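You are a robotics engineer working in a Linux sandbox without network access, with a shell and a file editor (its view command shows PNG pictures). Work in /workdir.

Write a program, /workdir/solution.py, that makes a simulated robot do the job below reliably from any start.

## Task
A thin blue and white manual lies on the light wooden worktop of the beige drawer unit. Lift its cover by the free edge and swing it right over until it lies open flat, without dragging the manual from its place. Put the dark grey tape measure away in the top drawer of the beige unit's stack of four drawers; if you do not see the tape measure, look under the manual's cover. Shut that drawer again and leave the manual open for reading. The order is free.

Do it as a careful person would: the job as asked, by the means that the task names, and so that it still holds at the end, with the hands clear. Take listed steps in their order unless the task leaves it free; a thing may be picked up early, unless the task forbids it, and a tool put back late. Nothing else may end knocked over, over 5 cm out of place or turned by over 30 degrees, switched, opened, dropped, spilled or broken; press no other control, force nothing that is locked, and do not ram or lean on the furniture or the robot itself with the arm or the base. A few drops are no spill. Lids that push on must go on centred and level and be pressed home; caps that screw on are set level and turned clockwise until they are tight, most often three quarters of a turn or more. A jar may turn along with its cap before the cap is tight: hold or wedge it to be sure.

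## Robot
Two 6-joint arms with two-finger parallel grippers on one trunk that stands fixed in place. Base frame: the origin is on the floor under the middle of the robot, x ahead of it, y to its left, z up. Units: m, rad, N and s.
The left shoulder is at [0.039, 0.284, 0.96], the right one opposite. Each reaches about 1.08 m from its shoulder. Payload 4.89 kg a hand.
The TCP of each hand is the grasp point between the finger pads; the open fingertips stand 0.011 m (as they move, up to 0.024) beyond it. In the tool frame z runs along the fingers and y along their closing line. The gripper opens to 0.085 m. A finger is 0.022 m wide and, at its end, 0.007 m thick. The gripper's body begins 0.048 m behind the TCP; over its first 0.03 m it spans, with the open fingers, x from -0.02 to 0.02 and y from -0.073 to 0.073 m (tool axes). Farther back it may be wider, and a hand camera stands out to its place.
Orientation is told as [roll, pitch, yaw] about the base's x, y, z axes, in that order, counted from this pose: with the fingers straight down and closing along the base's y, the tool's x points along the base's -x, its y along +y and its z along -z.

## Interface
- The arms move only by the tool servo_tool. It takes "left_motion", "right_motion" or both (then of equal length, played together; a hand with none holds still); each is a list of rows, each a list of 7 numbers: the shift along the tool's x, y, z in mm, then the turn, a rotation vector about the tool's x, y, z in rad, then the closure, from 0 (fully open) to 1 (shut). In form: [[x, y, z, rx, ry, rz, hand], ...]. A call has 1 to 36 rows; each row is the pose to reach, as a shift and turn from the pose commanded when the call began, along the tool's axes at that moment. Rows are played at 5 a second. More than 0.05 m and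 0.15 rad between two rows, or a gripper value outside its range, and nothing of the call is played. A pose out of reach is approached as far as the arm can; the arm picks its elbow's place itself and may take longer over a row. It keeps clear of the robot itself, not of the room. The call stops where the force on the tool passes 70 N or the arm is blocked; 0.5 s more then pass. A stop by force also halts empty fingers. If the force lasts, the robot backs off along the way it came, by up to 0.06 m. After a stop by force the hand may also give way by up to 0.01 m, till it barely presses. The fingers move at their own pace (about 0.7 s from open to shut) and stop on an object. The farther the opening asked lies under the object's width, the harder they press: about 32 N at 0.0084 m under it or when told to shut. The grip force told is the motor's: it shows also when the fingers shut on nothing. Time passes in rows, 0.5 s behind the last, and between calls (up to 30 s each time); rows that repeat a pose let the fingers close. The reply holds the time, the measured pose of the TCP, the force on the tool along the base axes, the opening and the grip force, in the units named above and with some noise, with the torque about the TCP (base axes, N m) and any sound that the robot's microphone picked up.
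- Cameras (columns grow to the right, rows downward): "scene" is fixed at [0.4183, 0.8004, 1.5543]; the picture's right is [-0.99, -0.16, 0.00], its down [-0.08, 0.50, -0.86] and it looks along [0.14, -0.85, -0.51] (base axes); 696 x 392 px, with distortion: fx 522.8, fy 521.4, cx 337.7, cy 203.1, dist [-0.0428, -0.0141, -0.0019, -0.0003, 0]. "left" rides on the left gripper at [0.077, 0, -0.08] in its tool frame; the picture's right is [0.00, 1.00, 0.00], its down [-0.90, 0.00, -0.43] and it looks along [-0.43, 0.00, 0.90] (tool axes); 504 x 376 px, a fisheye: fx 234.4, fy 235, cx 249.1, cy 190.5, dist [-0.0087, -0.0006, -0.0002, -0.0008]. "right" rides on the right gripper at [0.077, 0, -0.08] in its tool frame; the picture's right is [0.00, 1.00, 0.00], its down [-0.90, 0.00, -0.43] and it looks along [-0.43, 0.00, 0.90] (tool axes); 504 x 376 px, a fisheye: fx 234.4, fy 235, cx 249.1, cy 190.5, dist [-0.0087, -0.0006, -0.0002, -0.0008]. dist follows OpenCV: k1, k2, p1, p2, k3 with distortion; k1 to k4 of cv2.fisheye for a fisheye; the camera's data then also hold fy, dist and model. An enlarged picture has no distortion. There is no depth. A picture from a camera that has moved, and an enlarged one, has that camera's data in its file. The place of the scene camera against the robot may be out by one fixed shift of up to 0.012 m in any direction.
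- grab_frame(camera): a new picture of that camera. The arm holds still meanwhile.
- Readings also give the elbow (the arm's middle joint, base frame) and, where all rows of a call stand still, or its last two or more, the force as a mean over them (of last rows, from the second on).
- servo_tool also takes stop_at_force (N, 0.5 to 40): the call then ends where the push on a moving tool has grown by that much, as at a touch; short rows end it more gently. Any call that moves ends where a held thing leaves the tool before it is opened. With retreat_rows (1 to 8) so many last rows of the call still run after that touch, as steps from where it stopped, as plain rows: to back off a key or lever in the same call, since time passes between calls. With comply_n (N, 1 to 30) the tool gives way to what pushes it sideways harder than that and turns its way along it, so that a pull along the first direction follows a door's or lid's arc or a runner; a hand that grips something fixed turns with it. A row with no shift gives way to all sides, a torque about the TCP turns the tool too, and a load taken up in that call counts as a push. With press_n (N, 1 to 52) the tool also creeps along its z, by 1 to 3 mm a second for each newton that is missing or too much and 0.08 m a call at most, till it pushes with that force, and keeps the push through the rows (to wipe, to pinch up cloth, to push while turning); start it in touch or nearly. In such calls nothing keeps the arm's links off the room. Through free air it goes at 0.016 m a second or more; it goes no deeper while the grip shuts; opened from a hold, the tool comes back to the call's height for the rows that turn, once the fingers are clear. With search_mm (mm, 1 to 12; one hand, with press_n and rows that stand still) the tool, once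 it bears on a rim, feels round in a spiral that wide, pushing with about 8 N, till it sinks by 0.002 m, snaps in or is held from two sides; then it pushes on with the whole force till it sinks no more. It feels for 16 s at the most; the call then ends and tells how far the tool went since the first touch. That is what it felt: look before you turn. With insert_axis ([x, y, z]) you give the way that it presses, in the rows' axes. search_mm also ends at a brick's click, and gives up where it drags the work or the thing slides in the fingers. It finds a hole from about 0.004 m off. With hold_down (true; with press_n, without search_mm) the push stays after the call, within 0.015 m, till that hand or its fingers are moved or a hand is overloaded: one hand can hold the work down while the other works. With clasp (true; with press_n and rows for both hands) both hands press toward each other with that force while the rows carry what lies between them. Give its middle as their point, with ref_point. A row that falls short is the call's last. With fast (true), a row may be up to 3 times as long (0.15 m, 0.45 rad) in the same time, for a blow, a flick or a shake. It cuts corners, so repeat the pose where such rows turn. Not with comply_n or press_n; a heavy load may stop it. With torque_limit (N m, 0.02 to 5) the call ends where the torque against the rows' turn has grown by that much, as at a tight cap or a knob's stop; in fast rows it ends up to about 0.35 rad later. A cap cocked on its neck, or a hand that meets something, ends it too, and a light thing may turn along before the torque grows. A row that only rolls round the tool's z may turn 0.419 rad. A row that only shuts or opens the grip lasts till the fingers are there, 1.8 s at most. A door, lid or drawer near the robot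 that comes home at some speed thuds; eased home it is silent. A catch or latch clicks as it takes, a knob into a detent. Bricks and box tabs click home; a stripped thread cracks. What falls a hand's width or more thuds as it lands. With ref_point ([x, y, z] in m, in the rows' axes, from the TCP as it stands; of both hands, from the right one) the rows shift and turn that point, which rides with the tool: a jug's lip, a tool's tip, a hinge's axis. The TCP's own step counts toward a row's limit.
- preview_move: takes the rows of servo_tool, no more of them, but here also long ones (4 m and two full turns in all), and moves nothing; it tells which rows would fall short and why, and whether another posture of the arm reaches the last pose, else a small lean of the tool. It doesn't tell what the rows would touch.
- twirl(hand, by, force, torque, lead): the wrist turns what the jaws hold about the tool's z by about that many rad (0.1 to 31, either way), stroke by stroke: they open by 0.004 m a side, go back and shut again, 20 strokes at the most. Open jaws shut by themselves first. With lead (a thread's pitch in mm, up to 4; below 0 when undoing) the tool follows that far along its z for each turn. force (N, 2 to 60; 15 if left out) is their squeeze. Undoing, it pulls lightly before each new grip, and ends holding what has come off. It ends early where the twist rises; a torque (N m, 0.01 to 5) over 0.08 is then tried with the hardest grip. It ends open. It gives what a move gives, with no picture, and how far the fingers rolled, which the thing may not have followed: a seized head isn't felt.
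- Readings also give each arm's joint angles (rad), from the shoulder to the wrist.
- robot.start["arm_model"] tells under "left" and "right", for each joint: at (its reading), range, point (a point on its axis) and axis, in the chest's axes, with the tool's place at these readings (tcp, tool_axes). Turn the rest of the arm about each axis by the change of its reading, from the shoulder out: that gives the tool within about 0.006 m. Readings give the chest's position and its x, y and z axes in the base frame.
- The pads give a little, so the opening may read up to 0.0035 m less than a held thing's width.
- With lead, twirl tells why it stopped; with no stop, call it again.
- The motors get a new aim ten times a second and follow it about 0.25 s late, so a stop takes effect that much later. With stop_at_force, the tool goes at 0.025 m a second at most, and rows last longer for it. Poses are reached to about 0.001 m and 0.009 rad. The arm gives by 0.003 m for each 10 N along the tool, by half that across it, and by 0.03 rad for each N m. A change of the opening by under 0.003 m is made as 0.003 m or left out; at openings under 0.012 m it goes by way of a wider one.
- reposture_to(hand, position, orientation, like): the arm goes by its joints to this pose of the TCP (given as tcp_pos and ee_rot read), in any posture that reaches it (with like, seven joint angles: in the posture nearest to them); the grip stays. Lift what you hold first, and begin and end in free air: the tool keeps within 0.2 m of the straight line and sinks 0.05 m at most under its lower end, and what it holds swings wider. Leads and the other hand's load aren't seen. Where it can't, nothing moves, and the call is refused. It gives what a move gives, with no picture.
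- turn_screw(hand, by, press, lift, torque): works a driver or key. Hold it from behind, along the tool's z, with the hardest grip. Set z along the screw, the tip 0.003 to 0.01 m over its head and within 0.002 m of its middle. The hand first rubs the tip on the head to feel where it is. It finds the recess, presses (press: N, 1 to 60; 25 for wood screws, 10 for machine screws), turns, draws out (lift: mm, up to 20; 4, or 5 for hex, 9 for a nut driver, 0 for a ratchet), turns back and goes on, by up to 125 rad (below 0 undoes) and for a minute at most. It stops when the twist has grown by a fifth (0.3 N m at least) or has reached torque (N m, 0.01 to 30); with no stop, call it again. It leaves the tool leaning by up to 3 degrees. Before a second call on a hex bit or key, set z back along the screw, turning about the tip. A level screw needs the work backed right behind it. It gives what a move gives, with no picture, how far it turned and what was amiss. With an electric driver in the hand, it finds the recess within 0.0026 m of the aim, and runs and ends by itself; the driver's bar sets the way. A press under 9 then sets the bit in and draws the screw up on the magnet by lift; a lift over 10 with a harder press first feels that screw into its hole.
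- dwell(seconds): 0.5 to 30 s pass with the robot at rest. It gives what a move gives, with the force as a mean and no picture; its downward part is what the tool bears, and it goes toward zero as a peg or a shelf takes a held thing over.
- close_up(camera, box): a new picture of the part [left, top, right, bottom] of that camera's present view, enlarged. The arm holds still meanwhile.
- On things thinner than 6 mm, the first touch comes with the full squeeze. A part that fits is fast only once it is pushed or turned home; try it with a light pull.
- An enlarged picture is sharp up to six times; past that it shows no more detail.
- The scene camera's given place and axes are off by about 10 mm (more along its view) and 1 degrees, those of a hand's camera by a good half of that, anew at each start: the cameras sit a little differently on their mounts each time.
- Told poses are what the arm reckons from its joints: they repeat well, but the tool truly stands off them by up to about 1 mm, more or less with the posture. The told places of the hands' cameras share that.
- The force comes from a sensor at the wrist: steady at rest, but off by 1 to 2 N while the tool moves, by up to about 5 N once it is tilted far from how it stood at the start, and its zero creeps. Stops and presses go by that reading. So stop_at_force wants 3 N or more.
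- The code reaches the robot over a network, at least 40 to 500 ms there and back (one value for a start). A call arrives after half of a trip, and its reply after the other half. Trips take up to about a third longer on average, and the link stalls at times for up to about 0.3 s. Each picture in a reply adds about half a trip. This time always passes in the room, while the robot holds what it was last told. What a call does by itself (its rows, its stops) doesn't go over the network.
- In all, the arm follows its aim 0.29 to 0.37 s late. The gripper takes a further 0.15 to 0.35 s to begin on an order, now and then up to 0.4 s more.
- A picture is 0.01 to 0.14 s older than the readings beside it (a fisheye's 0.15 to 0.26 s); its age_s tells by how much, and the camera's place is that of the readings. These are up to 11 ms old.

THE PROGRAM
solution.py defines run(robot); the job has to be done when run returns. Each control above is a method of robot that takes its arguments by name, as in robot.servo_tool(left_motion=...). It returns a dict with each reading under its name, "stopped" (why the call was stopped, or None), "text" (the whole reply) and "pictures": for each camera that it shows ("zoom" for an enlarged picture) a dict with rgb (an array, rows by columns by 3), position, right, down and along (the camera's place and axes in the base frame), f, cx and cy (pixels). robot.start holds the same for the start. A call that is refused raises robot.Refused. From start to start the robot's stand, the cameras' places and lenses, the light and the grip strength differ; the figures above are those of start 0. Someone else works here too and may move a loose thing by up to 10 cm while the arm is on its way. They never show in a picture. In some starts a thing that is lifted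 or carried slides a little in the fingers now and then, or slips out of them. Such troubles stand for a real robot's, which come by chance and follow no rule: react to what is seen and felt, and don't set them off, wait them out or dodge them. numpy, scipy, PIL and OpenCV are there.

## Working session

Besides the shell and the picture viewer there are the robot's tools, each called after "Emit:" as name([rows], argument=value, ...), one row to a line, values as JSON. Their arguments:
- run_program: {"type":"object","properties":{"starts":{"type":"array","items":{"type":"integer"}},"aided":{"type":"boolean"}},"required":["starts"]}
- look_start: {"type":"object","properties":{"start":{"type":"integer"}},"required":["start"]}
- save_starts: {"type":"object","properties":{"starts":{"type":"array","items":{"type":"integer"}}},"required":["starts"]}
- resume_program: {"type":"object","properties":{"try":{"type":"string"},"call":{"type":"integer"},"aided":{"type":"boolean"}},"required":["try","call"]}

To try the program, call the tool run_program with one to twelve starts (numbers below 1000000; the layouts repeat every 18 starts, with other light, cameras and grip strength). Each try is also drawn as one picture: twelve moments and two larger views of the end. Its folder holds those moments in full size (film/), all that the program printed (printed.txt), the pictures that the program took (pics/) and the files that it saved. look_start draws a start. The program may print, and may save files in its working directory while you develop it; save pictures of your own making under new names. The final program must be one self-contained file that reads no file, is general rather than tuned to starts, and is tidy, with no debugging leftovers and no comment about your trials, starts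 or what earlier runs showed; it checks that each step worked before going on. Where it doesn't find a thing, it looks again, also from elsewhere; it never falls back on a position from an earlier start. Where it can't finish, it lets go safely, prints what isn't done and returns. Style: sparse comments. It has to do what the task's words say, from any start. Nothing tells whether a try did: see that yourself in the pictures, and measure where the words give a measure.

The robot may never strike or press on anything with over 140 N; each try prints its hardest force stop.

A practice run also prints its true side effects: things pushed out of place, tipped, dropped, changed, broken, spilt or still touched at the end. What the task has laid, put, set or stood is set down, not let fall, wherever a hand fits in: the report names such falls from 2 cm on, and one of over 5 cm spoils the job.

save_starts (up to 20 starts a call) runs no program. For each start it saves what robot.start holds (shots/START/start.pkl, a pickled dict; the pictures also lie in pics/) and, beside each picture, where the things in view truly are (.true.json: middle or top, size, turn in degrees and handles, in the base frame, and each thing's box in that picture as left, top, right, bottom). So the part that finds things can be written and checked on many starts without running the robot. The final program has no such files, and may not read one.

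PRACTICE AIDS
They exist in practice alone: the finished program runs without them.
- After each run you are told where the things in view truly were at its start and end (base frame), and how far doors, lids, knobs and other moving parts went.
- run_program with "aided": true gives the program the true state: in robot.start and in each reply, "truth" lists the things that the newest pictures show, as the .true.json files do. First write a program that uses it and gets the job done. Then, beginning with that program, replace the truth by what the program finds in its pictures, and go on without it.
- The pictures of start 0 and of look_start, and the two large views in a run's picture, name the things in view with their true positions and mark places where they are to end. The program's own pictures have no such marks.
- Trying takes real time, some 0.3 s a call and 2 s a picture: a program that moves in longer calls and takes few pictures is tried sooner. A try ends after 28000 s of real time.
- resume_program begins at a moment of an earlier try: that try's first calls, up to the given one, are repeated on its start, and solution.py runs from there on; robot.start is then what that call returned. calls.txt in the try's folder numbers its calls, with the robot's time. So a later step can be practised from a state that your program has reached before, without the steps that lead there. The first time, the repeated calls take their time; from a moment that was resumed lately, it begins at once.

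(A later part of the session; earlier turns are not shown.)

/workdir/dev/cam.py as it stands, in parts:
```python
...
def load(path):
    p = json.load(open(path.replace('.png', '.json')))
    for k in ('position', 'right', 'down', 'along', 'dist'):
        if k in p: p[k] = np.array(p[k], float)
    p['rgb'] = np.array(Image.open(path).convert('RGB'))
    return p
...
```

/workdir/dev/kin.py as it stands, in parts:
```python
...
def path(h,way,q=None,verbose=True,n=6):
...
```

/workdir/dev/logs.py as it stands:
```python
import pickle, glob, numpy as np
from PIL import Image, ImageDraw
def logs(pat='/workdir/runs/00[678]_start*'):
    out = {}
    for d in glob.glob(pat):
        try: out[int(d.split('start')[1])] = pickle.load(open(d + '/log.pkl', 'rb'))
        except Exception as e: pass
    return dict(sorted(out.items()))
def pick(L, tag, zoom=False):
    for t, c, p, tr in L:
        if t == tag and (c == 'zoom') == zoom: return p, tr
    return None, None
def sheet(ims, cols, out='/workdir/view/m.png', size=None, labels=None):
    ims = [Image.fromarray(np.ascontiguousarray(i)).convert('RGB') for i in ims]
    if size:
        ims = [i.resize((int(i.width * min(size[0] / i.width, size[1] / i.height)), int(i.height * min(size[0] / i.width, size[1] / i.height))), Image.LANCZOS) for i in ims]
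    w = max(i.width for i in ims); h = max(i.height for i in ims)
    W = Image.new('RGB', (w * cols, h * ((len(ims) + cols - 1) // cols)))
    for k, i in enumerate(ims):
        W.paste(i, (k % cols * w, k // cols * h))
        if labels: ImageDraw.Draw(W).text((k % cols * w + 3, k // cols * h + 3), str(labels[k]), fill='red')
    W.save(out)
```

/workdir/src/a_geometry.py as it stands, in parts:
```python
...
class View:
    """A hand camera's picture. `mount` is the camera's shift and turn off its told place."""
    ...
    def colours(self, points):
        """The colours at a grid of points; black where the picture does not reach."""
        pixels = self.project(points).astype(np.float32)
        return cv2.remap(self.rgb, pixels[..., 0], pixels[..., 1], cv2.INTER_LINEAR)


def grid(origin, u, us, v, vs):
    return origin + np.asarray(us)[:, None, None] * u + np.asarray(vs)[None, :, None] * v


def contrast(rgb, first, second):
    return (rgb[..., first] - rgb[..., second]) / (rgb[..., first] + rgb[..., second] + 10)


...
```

```bash
cd /workdir; cat > /tmp/a.py <<'E'
import sys,time; sys.path.insert(0,'dev')
from logs import *
exec(''.join(open('src/%s.py'%n).read() for n in ('a_geometry','b_manual','c_things')))
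np.set_printoptions(precision=2,suppress=True,linewidth=200)
L=logs(); MT=pickle.load(open('/tmp/mt.pkl','rb'))
ims=[];lab=[]
for s in range(1,13):
    p,tr=pick(L[s],'tape0',True); v=View(p,MT[s][1]); t=np.array(tr['tape measure']['centre'])+[-.006,0,.015]
    turns = np.linspace(0, 2 * np.pi, 24, endpoint=False)
    circle = np.stack([np.cos(turns), np.sin(turns), 0 * turns], 1)
    d,r,o=v.colours(t+np.array([.013,.025,.055])[:,None,None]*circle)
    print(s,np.median(d,0),np.median(r,0),r.max(0),np.median(o,0),contrast(np.median(d,0),0,1))
    ims.append(p['rgb']);lab.append(s)
sheet(ims,6,size=(300,300),labels=lab)
E
python3 /tmp/a.py
```

```text
1 [205.61  70.47  67.31] [73.07 73.06 77.32] [100.79 102.79 107.56] [214.32 213.84 211.95] 0.4723626
2 [216.98  78.59  70.82] [76.79 76.53 75.97] [ 98.48 100.58  98.89] [216.95 211.95 203.15] 0.4529199
3 [220.64  82.89  77.72] [83.99 81.69 85.07] [103.8  102.18 104.9 ] [223.63 218.66 214.02] 0.43934566
4 [210.8   75.09  68.61] [79.77 76.48 79.68] [109.82 106.69 110.22] [217.55 211.94 209.15] 0.45865238
5 [197.78  73.81  73.67] [79.4  78.35 83.36] [104.   104.97 110.97] [199.57 199.94 201.79] 0.4402336
6 [195.35  64.05  62.02] [63.64 65.82 71.43] [86.34 91.11 98.04] [203.08 209.41 212.52] 0.48740423
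7 [185.3   72.38  65.8 ] [73.26 74.03 75.1 ] [93.   94.66 96.  ] [183.43 183.4  179.23] 0.42183796
8 [195.57  50.51  44.88] [65.56 62.2  66.12] [86.03 84.99 89.94] [204.47 205.36 207.66] 0.56645197
9 [182.38  54.64  47.19] [64.34 56.99 57.38] [86.96 80.19 79.1 ] [187.44 175.98 170.53] 0.51709145
10 [205.77  69.5   66.41] [74.02 72.28 76.94] [100.5  100.5  105.38] [214.01 209.33 209.21] 0.47767684
11 [28.   26.14 25.33] [27.85 26.7  25.36] [47.32 52.54 54.26] [42.94 41.27 40.77] 0.029067377
12 [185.68  61.97  51.49] [64.8  64.5  62.32] [82.13 83.46 81.78] [186.96 186.93 179.76] 0.48017314
```

View /workdir/view/m.png

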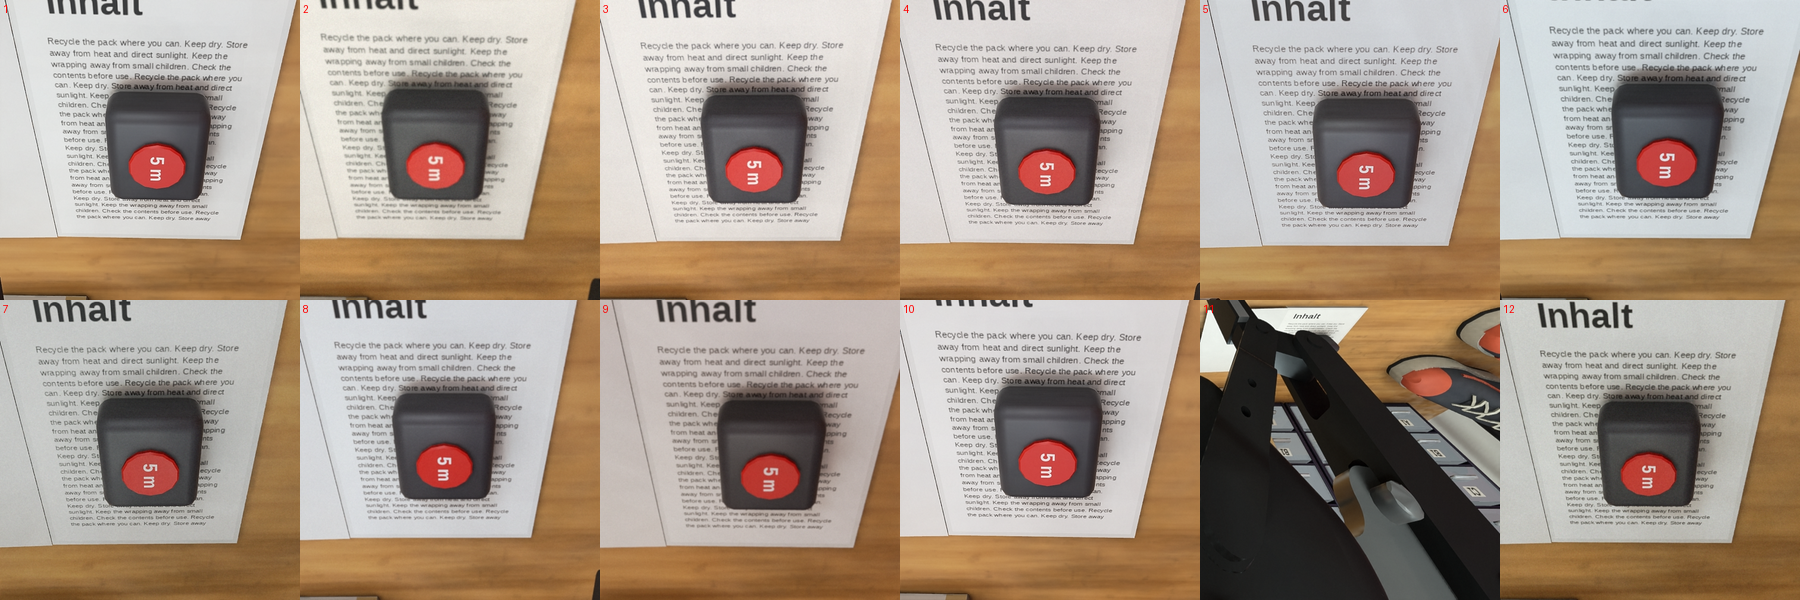

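```bash
cd /workdir; for s in 11 5; do echo == $s; grep -n -v "None None$" runs/008_start$s/out.txt | cut -c1-520 | tail -n +1 | head -20; done; echo; cut -c1-200 runs/008_start11/out.txt | sed -n 12,32p | grep -E "^(left|right) t"
```

```text
== 11
16:right t 53.2 pos [0.7272, -0.1595, 0.7875] aim [ 0.761 -0.16   0.787] F [0.0, -3.1, 1.2] w 0.0303 q [0.278, 0.841, 0.0, 1.869, 1.143, -1.85, 1.573] stopped in row 2 (right hand): the force on the tool changed by as much as was asked; the commanded pose now lies on the row's line, as far along as the tool got None
17:t: 53.2
18:left_tcp_pos: [0.8204, 0.126, 1.0836]
19:left_ee_rot: [-0.003, -0.264, -0.007]
20:left_force: [-0.2, -0.7, -0.9]
21:left_moment: [0.08, -0.07, 0.02]
22:left_gripper_width: 0.0847
23:left_gripper_force: 0.1
24:left_joint angles: [0.22, 0.646, 0.0, 0.946, 1.85, 1.623, 0.204]
25:left_elbow: [0.3078, 0.3579, 1.3]
26:right_tcp_pos: [0.7272, -0.1595, 0.7875]
27:right_ee_rot: [-1.572, -0.001, 1.569]
28:right_force: [0.0, -3.1, 1.2]
29:right_moment: [0.19, 0.03, 0.33]
30:right_gripper_width: 0.0303
31:right_gripper_force: 0.1
32:right_joint angles: [0.278, 0.841, 0.0, 1.869, 1.143, -1.85, 1.573]
33:right_elbow: [0.363, -0.326, 1.2429]
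34:right joints allow a turn about the tool's z of: [1.396, -4.538]
35:chest position: [-0.0001, -0.0001, 0.9601]
== 5
16:right t 51.0 pos [0.7271, -0.1602, 0.787] aim [ 0.761 -0.16   0.787] F [-1.3, 1.5, -1.6] w 0.0309 q [0.274, 0.841, 0.0, 1.873, 1.147, -1.841, 1.569] stopped in row 2 (right hand): the force on the tool changed by as much as was asked; the commanded pose now lies on the row's line, as far along as the tool got None
17:t: 51.0
18:left_tcp_pos: [0.82, 0.1252, 1.0835]
19:left_ee_rot: [-0.002, -0.265, 0.002]
20:left_force: [0.4, -0.4, 0.0]
21:left_moment: [0.04, 0.08, 0.04]
22:left_gripper_width: 0.0852
23:left_gripper_force: 0.0
24:left_joint angles: [0.222, 0.646, 0.0, 0.946, 1.852, 1.628, 0.216]
25:left_elbow: [0.3081, 0.3571, 1.3]
26:right_tcp_pos: [0.7271, -0.1602, 0.787]
27:right_ee_rot: [-1.575, 0.002, 1.574]
28:right_force: [-1.3, 1.5, -1.6]
29:right_moment: [-0.05, -0.23, -0.35]
30:right_gripper_width: 0.0309
31:right_gripper_force: 0.1
32:right_joint angles: [0.274, 0.841, 0.0, 1.873, 1.147, -1.841, 1.569]
33:right_elbow: [0.363, -0.3272, 1.2428]
34:right joints allow a turn about the tool's z of: [1.396, -4.538]
35:chest position: [0.0002, -0.0001, 0.9601]

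left t 34.4 pos [0.82, 0.1268, 1.0839] aim [0.82  0.126 1.084] F [-0.2, -1.3, -1.0] w 0.0847 q [0.218, 0.644, 0.0, 0.948, 1.854, 1.621, 0.204] None None
right t 41.7 pos [0.5813, -0.1603, 0.7866] aim [ 0.581 -0.16   0.787] F [0.7, -2.6, 1.0] w 0.0851 q [0.394, 0.745, 0.0, 2.218, 1.395, -1.97, -1.571] None None
right t 48.5 pos [0.5812, -0.1607, 0.7869] aim [ 0.581 -0.16   0.787] F [0.2, -2.7, 1.5] w 0.0851 q [0.389, 0.742, 0.0, 2.22, 1.388, -1.958, 1.574] None None
right t 50.9 pos [0.6957, -0.1595, 0.7871] aim [ 0.696 -0.16   0.787] F [0.2, -2.8, 0.9] w 0.0303 q [0.297, 0.817, 0.0, 1.953, 1.203, -1.869, 1.564] None None
right t 53.2 pos [0.7272, -0.1595, 0.7875] aim [ 0.761 -0.16   0.787] F [0.0, -3.1, 1.2] w 0.0303 q [0.278, 0.841, 0.0, 1.869, 1.143, -1.85, 1.573] stopped in row 2 (right hand): the force on the tool
```

```bash
cd /workdir; grep -E "^(left|right) t " runs/008_start11/out.txt | sed -n 16,40p | sed -E 's/q \[[^]]*\]//' | cut -c1-330; echo; grep -E "^(left|right) t " runs/008_start5/out.txt | sed -n 24,30p | sed -E 's/q \[[^]]*\]//' | cut -c1-330
```

```text
right t 53.2 pos [0.7272, -0.1595, 0.7875] aim [ 0.761 -0.16   0.787] F [0.0, -3.1, 1.2] w 0.0303  stopped in row 2 (right hand): the force on the tool changed by as much as was asked; the commanded pose now lies on the row's line, as far along as the tool got None
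right t 55.5 pos [0.7259, -0.1594, 0.7863] aim [ 0.7257 -0.1595  0.7875] F [1.0, -2.3, -0.9] w 0.0141  None None
right t 56.5 pos [0.7253, -0.1595, 0.7865] aim [ 0.7217 -0.1595  0.7875] F [10.8, 0.2, -6.3] w 0.0141  None None
right t 57.5 pos [0.7222, -0.1597, 0.7866] aim [ 0.7177 -0.1595  0.7875] F [22.2, -1.2, -12.2] w 0.0141  None None
right t 58.5 pos [0.7102, -0.1601, 0.7863] aim [ 0.7137 -0.1595  0.7875] F [14.0, -2.1, -12.5] w 0.0141  None None
right t 59.5 pos [0.7088, -0.1597, 0.7867] aim [ 0.7097 -0.1595  0.7875] F [12.9, -3.9, -13.4] w 0.0141  None None
right t 62.1 pos [0.5826, -0.1597, 0.7865] aim [ 0.5857 -0.1595  0.7875] F [5.1, -6.2, -16.2] w 0.0141  None None
right t 65.6 pos [0.5788, -0.1583, 0.7949] aim [ 0.5796 -0.1597  0.7915] F [0.6, -2.3, 0.9] w 0.0307  None None
right t 67.0 pos [0.5797, -0.1599, 0.7932] aim [ 0.5796 -0.1597  0.7915] F [-1.0, -3.5, 7.0] w 0.0148  None None
right t 70.0 pos [0.4418, -0.1597, 0.7935] aim [ 0.4397 -0.1599  0.7932] F [4.4, -1.8, 5.2] w 0.0148  None None
left t 73.3 pos [0.6404, -0.2098, 1.0203] aim [ 0.641 -0.21   1.02 ] F [-0.8, -0.6, -0.6] w 0.0847  stopped in row 11 (right hand): the held thing left the tool; the commanded pose is now the measured one None
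left t 74.4 pos [0.6547, -0.1851, 1.0223] aim [0.857 0.154 1.059] F [0.1, -1.1, -1.2] w 0.0847  stopped in row 1 (right hand): the held thing left the tool; the commanded pose is now the measured one None
left t 77.7 pos [0.917, 0.1545, 0.9581] aim [0.917 0.154 0.959] F [-0.6, -1.6, -0.2] w 0.0847  None None
left t 79.5 pos [0.9366, 0.1541, 0.9079] aim [0.937 0.154 0.907] F [-0.6, -1.6, -1.0] w 0.0847  None None
left t 81.7 pos [0.9368, 0.1541, 0.9067] aim [0.937 0.154 0.907] F [-0.2, -2.4, -0.6] w 0.0599  None None
left t 83.1 pos [0.937, 0.1542, 0.9319] aim [0.937 0.154 0.932] F [0.5, -2.6, -2.9] w 0.0599  None None
left t 90.1 pos [0.6306, -0.2786, 0.7675] aim [ 0.631 -0.28   0.77 ] F [-0.3, -1.7, -2.6] w 0.0599  None None
left t 92.4 pos [0.6304, -0.28, 0.7375] aim [ 0.631 -0.28   0.72 ] F [0.0, -1.6, -1.6] w 0.0599  stopped in row 2 (left hand): the force on the tool changed by as much as was asked; the commanded pose now lies on the row's line, as far along as the tool got None
left t 94.8 pos [0.631, -0.2806, 0.9374] aim [ 0.6304 -0.28    0.9375] F [-0.8, -1.8, -0.6] w 0.0762  None None
left t 96.2 pos [0.6402, -0.2105, 1.02] aim [ 0.641 -0.21   1.02 ] F [0.0, -0.8, -0.3] w 0.0851  None None
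left t 99.3 pos [0.5991, 0.2007, 1.151] aim [0.6  0.2  1.15] F [-0.5, -1.1, 0.0] w 0.0851  None None
right t 102.7 pos [0.68, -0.1599, 0.7924] aim [ 0.681  -0.1603  0.7925] F [-2.9, -1.3, 1.3] w 0.0  None None
right t 105.6 pos [0.7128, -0.1607, 0.7927] aim [ 0.741  -0.1603  0.7925] F [-2.2, -2.5, 1.7] w 0.0  stopped in row 2 (right hand): the force on the tool changed by as much as was asked; the commanded pose now lies on the row's line, as far along as the tool got thud
right t 107.4 pos [0.5931, -0.1608, 0.793] aim [ 0.5928 -0.1607  0.7927] F [0.7, -2.9, 1.7] w 0.0307  None None

right t 62.2 pos [0.5806, -0.1602, 0.7934] aim [ 0.5796 -0.1607  0.7917] F [-2.3, 0.5, 5.6] w 0.0147  None None
right t 65.1 pos [0.4421, -0.1604, 0.7938] aim [ 0.4406 -0.1602  0.7934] F [3.4, 2.9, 1.2] w 0.0147  None None
left t 67.0 pos [0.6966, -0.0522, 1.0992] aim [ 0.641 -0.21   1.02 ] F [0.9, -0.5, -0.1] w 0.0852  stopped in row 6 (right hand): the held thing left the tool; the commanded pose is now the measured one None
left t 69.5 pos [0.8555, 0.1565, 1.059] aim [0.856 0.156 1.059] F [1.7, -0.6, 0.2] w 0.0852  None None
left t 72.0 pos [0.9165, 0.1568, 0.9602] aim [0.916 0.156 0.959] F [1.9, -0.7, 0.1] w 0.0852  None None
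left t 73.7 pos [0.9364, 0.1555, 0.9064] aim [0.936 0.156 0.907] F [0.9, -0.5, 0.5] w 0.0852  None None
left t 75.8 pos [0.9355, 0.1564, 0.9074] aim [0.936 0.156 0.907] F [1.0, -1.4, 0.8] w 0.06  None None
```

```bash
cd /workdir; cat > /tmp/a.py <<'E'
import sys,time; sys.path.insert(0,'dev')
from logs import *
exec(''.join(open('src/%s.py'%n).read() for n in ('a_geometry','b_manual','c_things')))
np.set_printoptions(precision=3,suppress=True,linewidth=200)
L=logs(); MT=pickle.load(open('/tmp/mt.pkl','rb'))
ims=[];lab=[]
for s in (3,4,6,7,8,9,10,12):
    p,tr=pick(L[s],'drawer',True); v=View(p,MT[s][1]); d=tr['beige unit top drawer']; h=np.array(d['handles'][0]); print(s,h,d['now'])
    pts=grid(h*[1,1,0]+[0,0,.713],X,np.arange(0,.3,.001),Y,np.arange(-.24,.24,.001))
    rgb=v.colours(pts); g=np.log(rgb.mean(-1)+20)
    e=np.abs(gaussian_filter(g,1.5)-gaussian_filter(g,4))
    ims+= [rgb.astype(np.uint8),np.dstack([np.clip(e/.02*255,0,255).astype(np.uint8)]*3)];lab+=[s,s]
sheet(ims,4,labels=lab)
E
python3 /tmp/a.py
```

```text
3 [ 0.411 -0.16   0.787] 0.2801
4 [ 0.461 -0.11   0.787] 0.2798
6 [ 0.411 -0.16   0.787] 0.28
7 [ 0.461 -0.11   0.787] 0.28
8 [ 0.461 -0.16   0.787] 0.2795
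9 [ 0.411 -0.16   0.787] 0.2804
10 [ 0.461 -0.11   0.787] 0.2797
12 [ 0.412 -0.16   0.787] 0.2792
```

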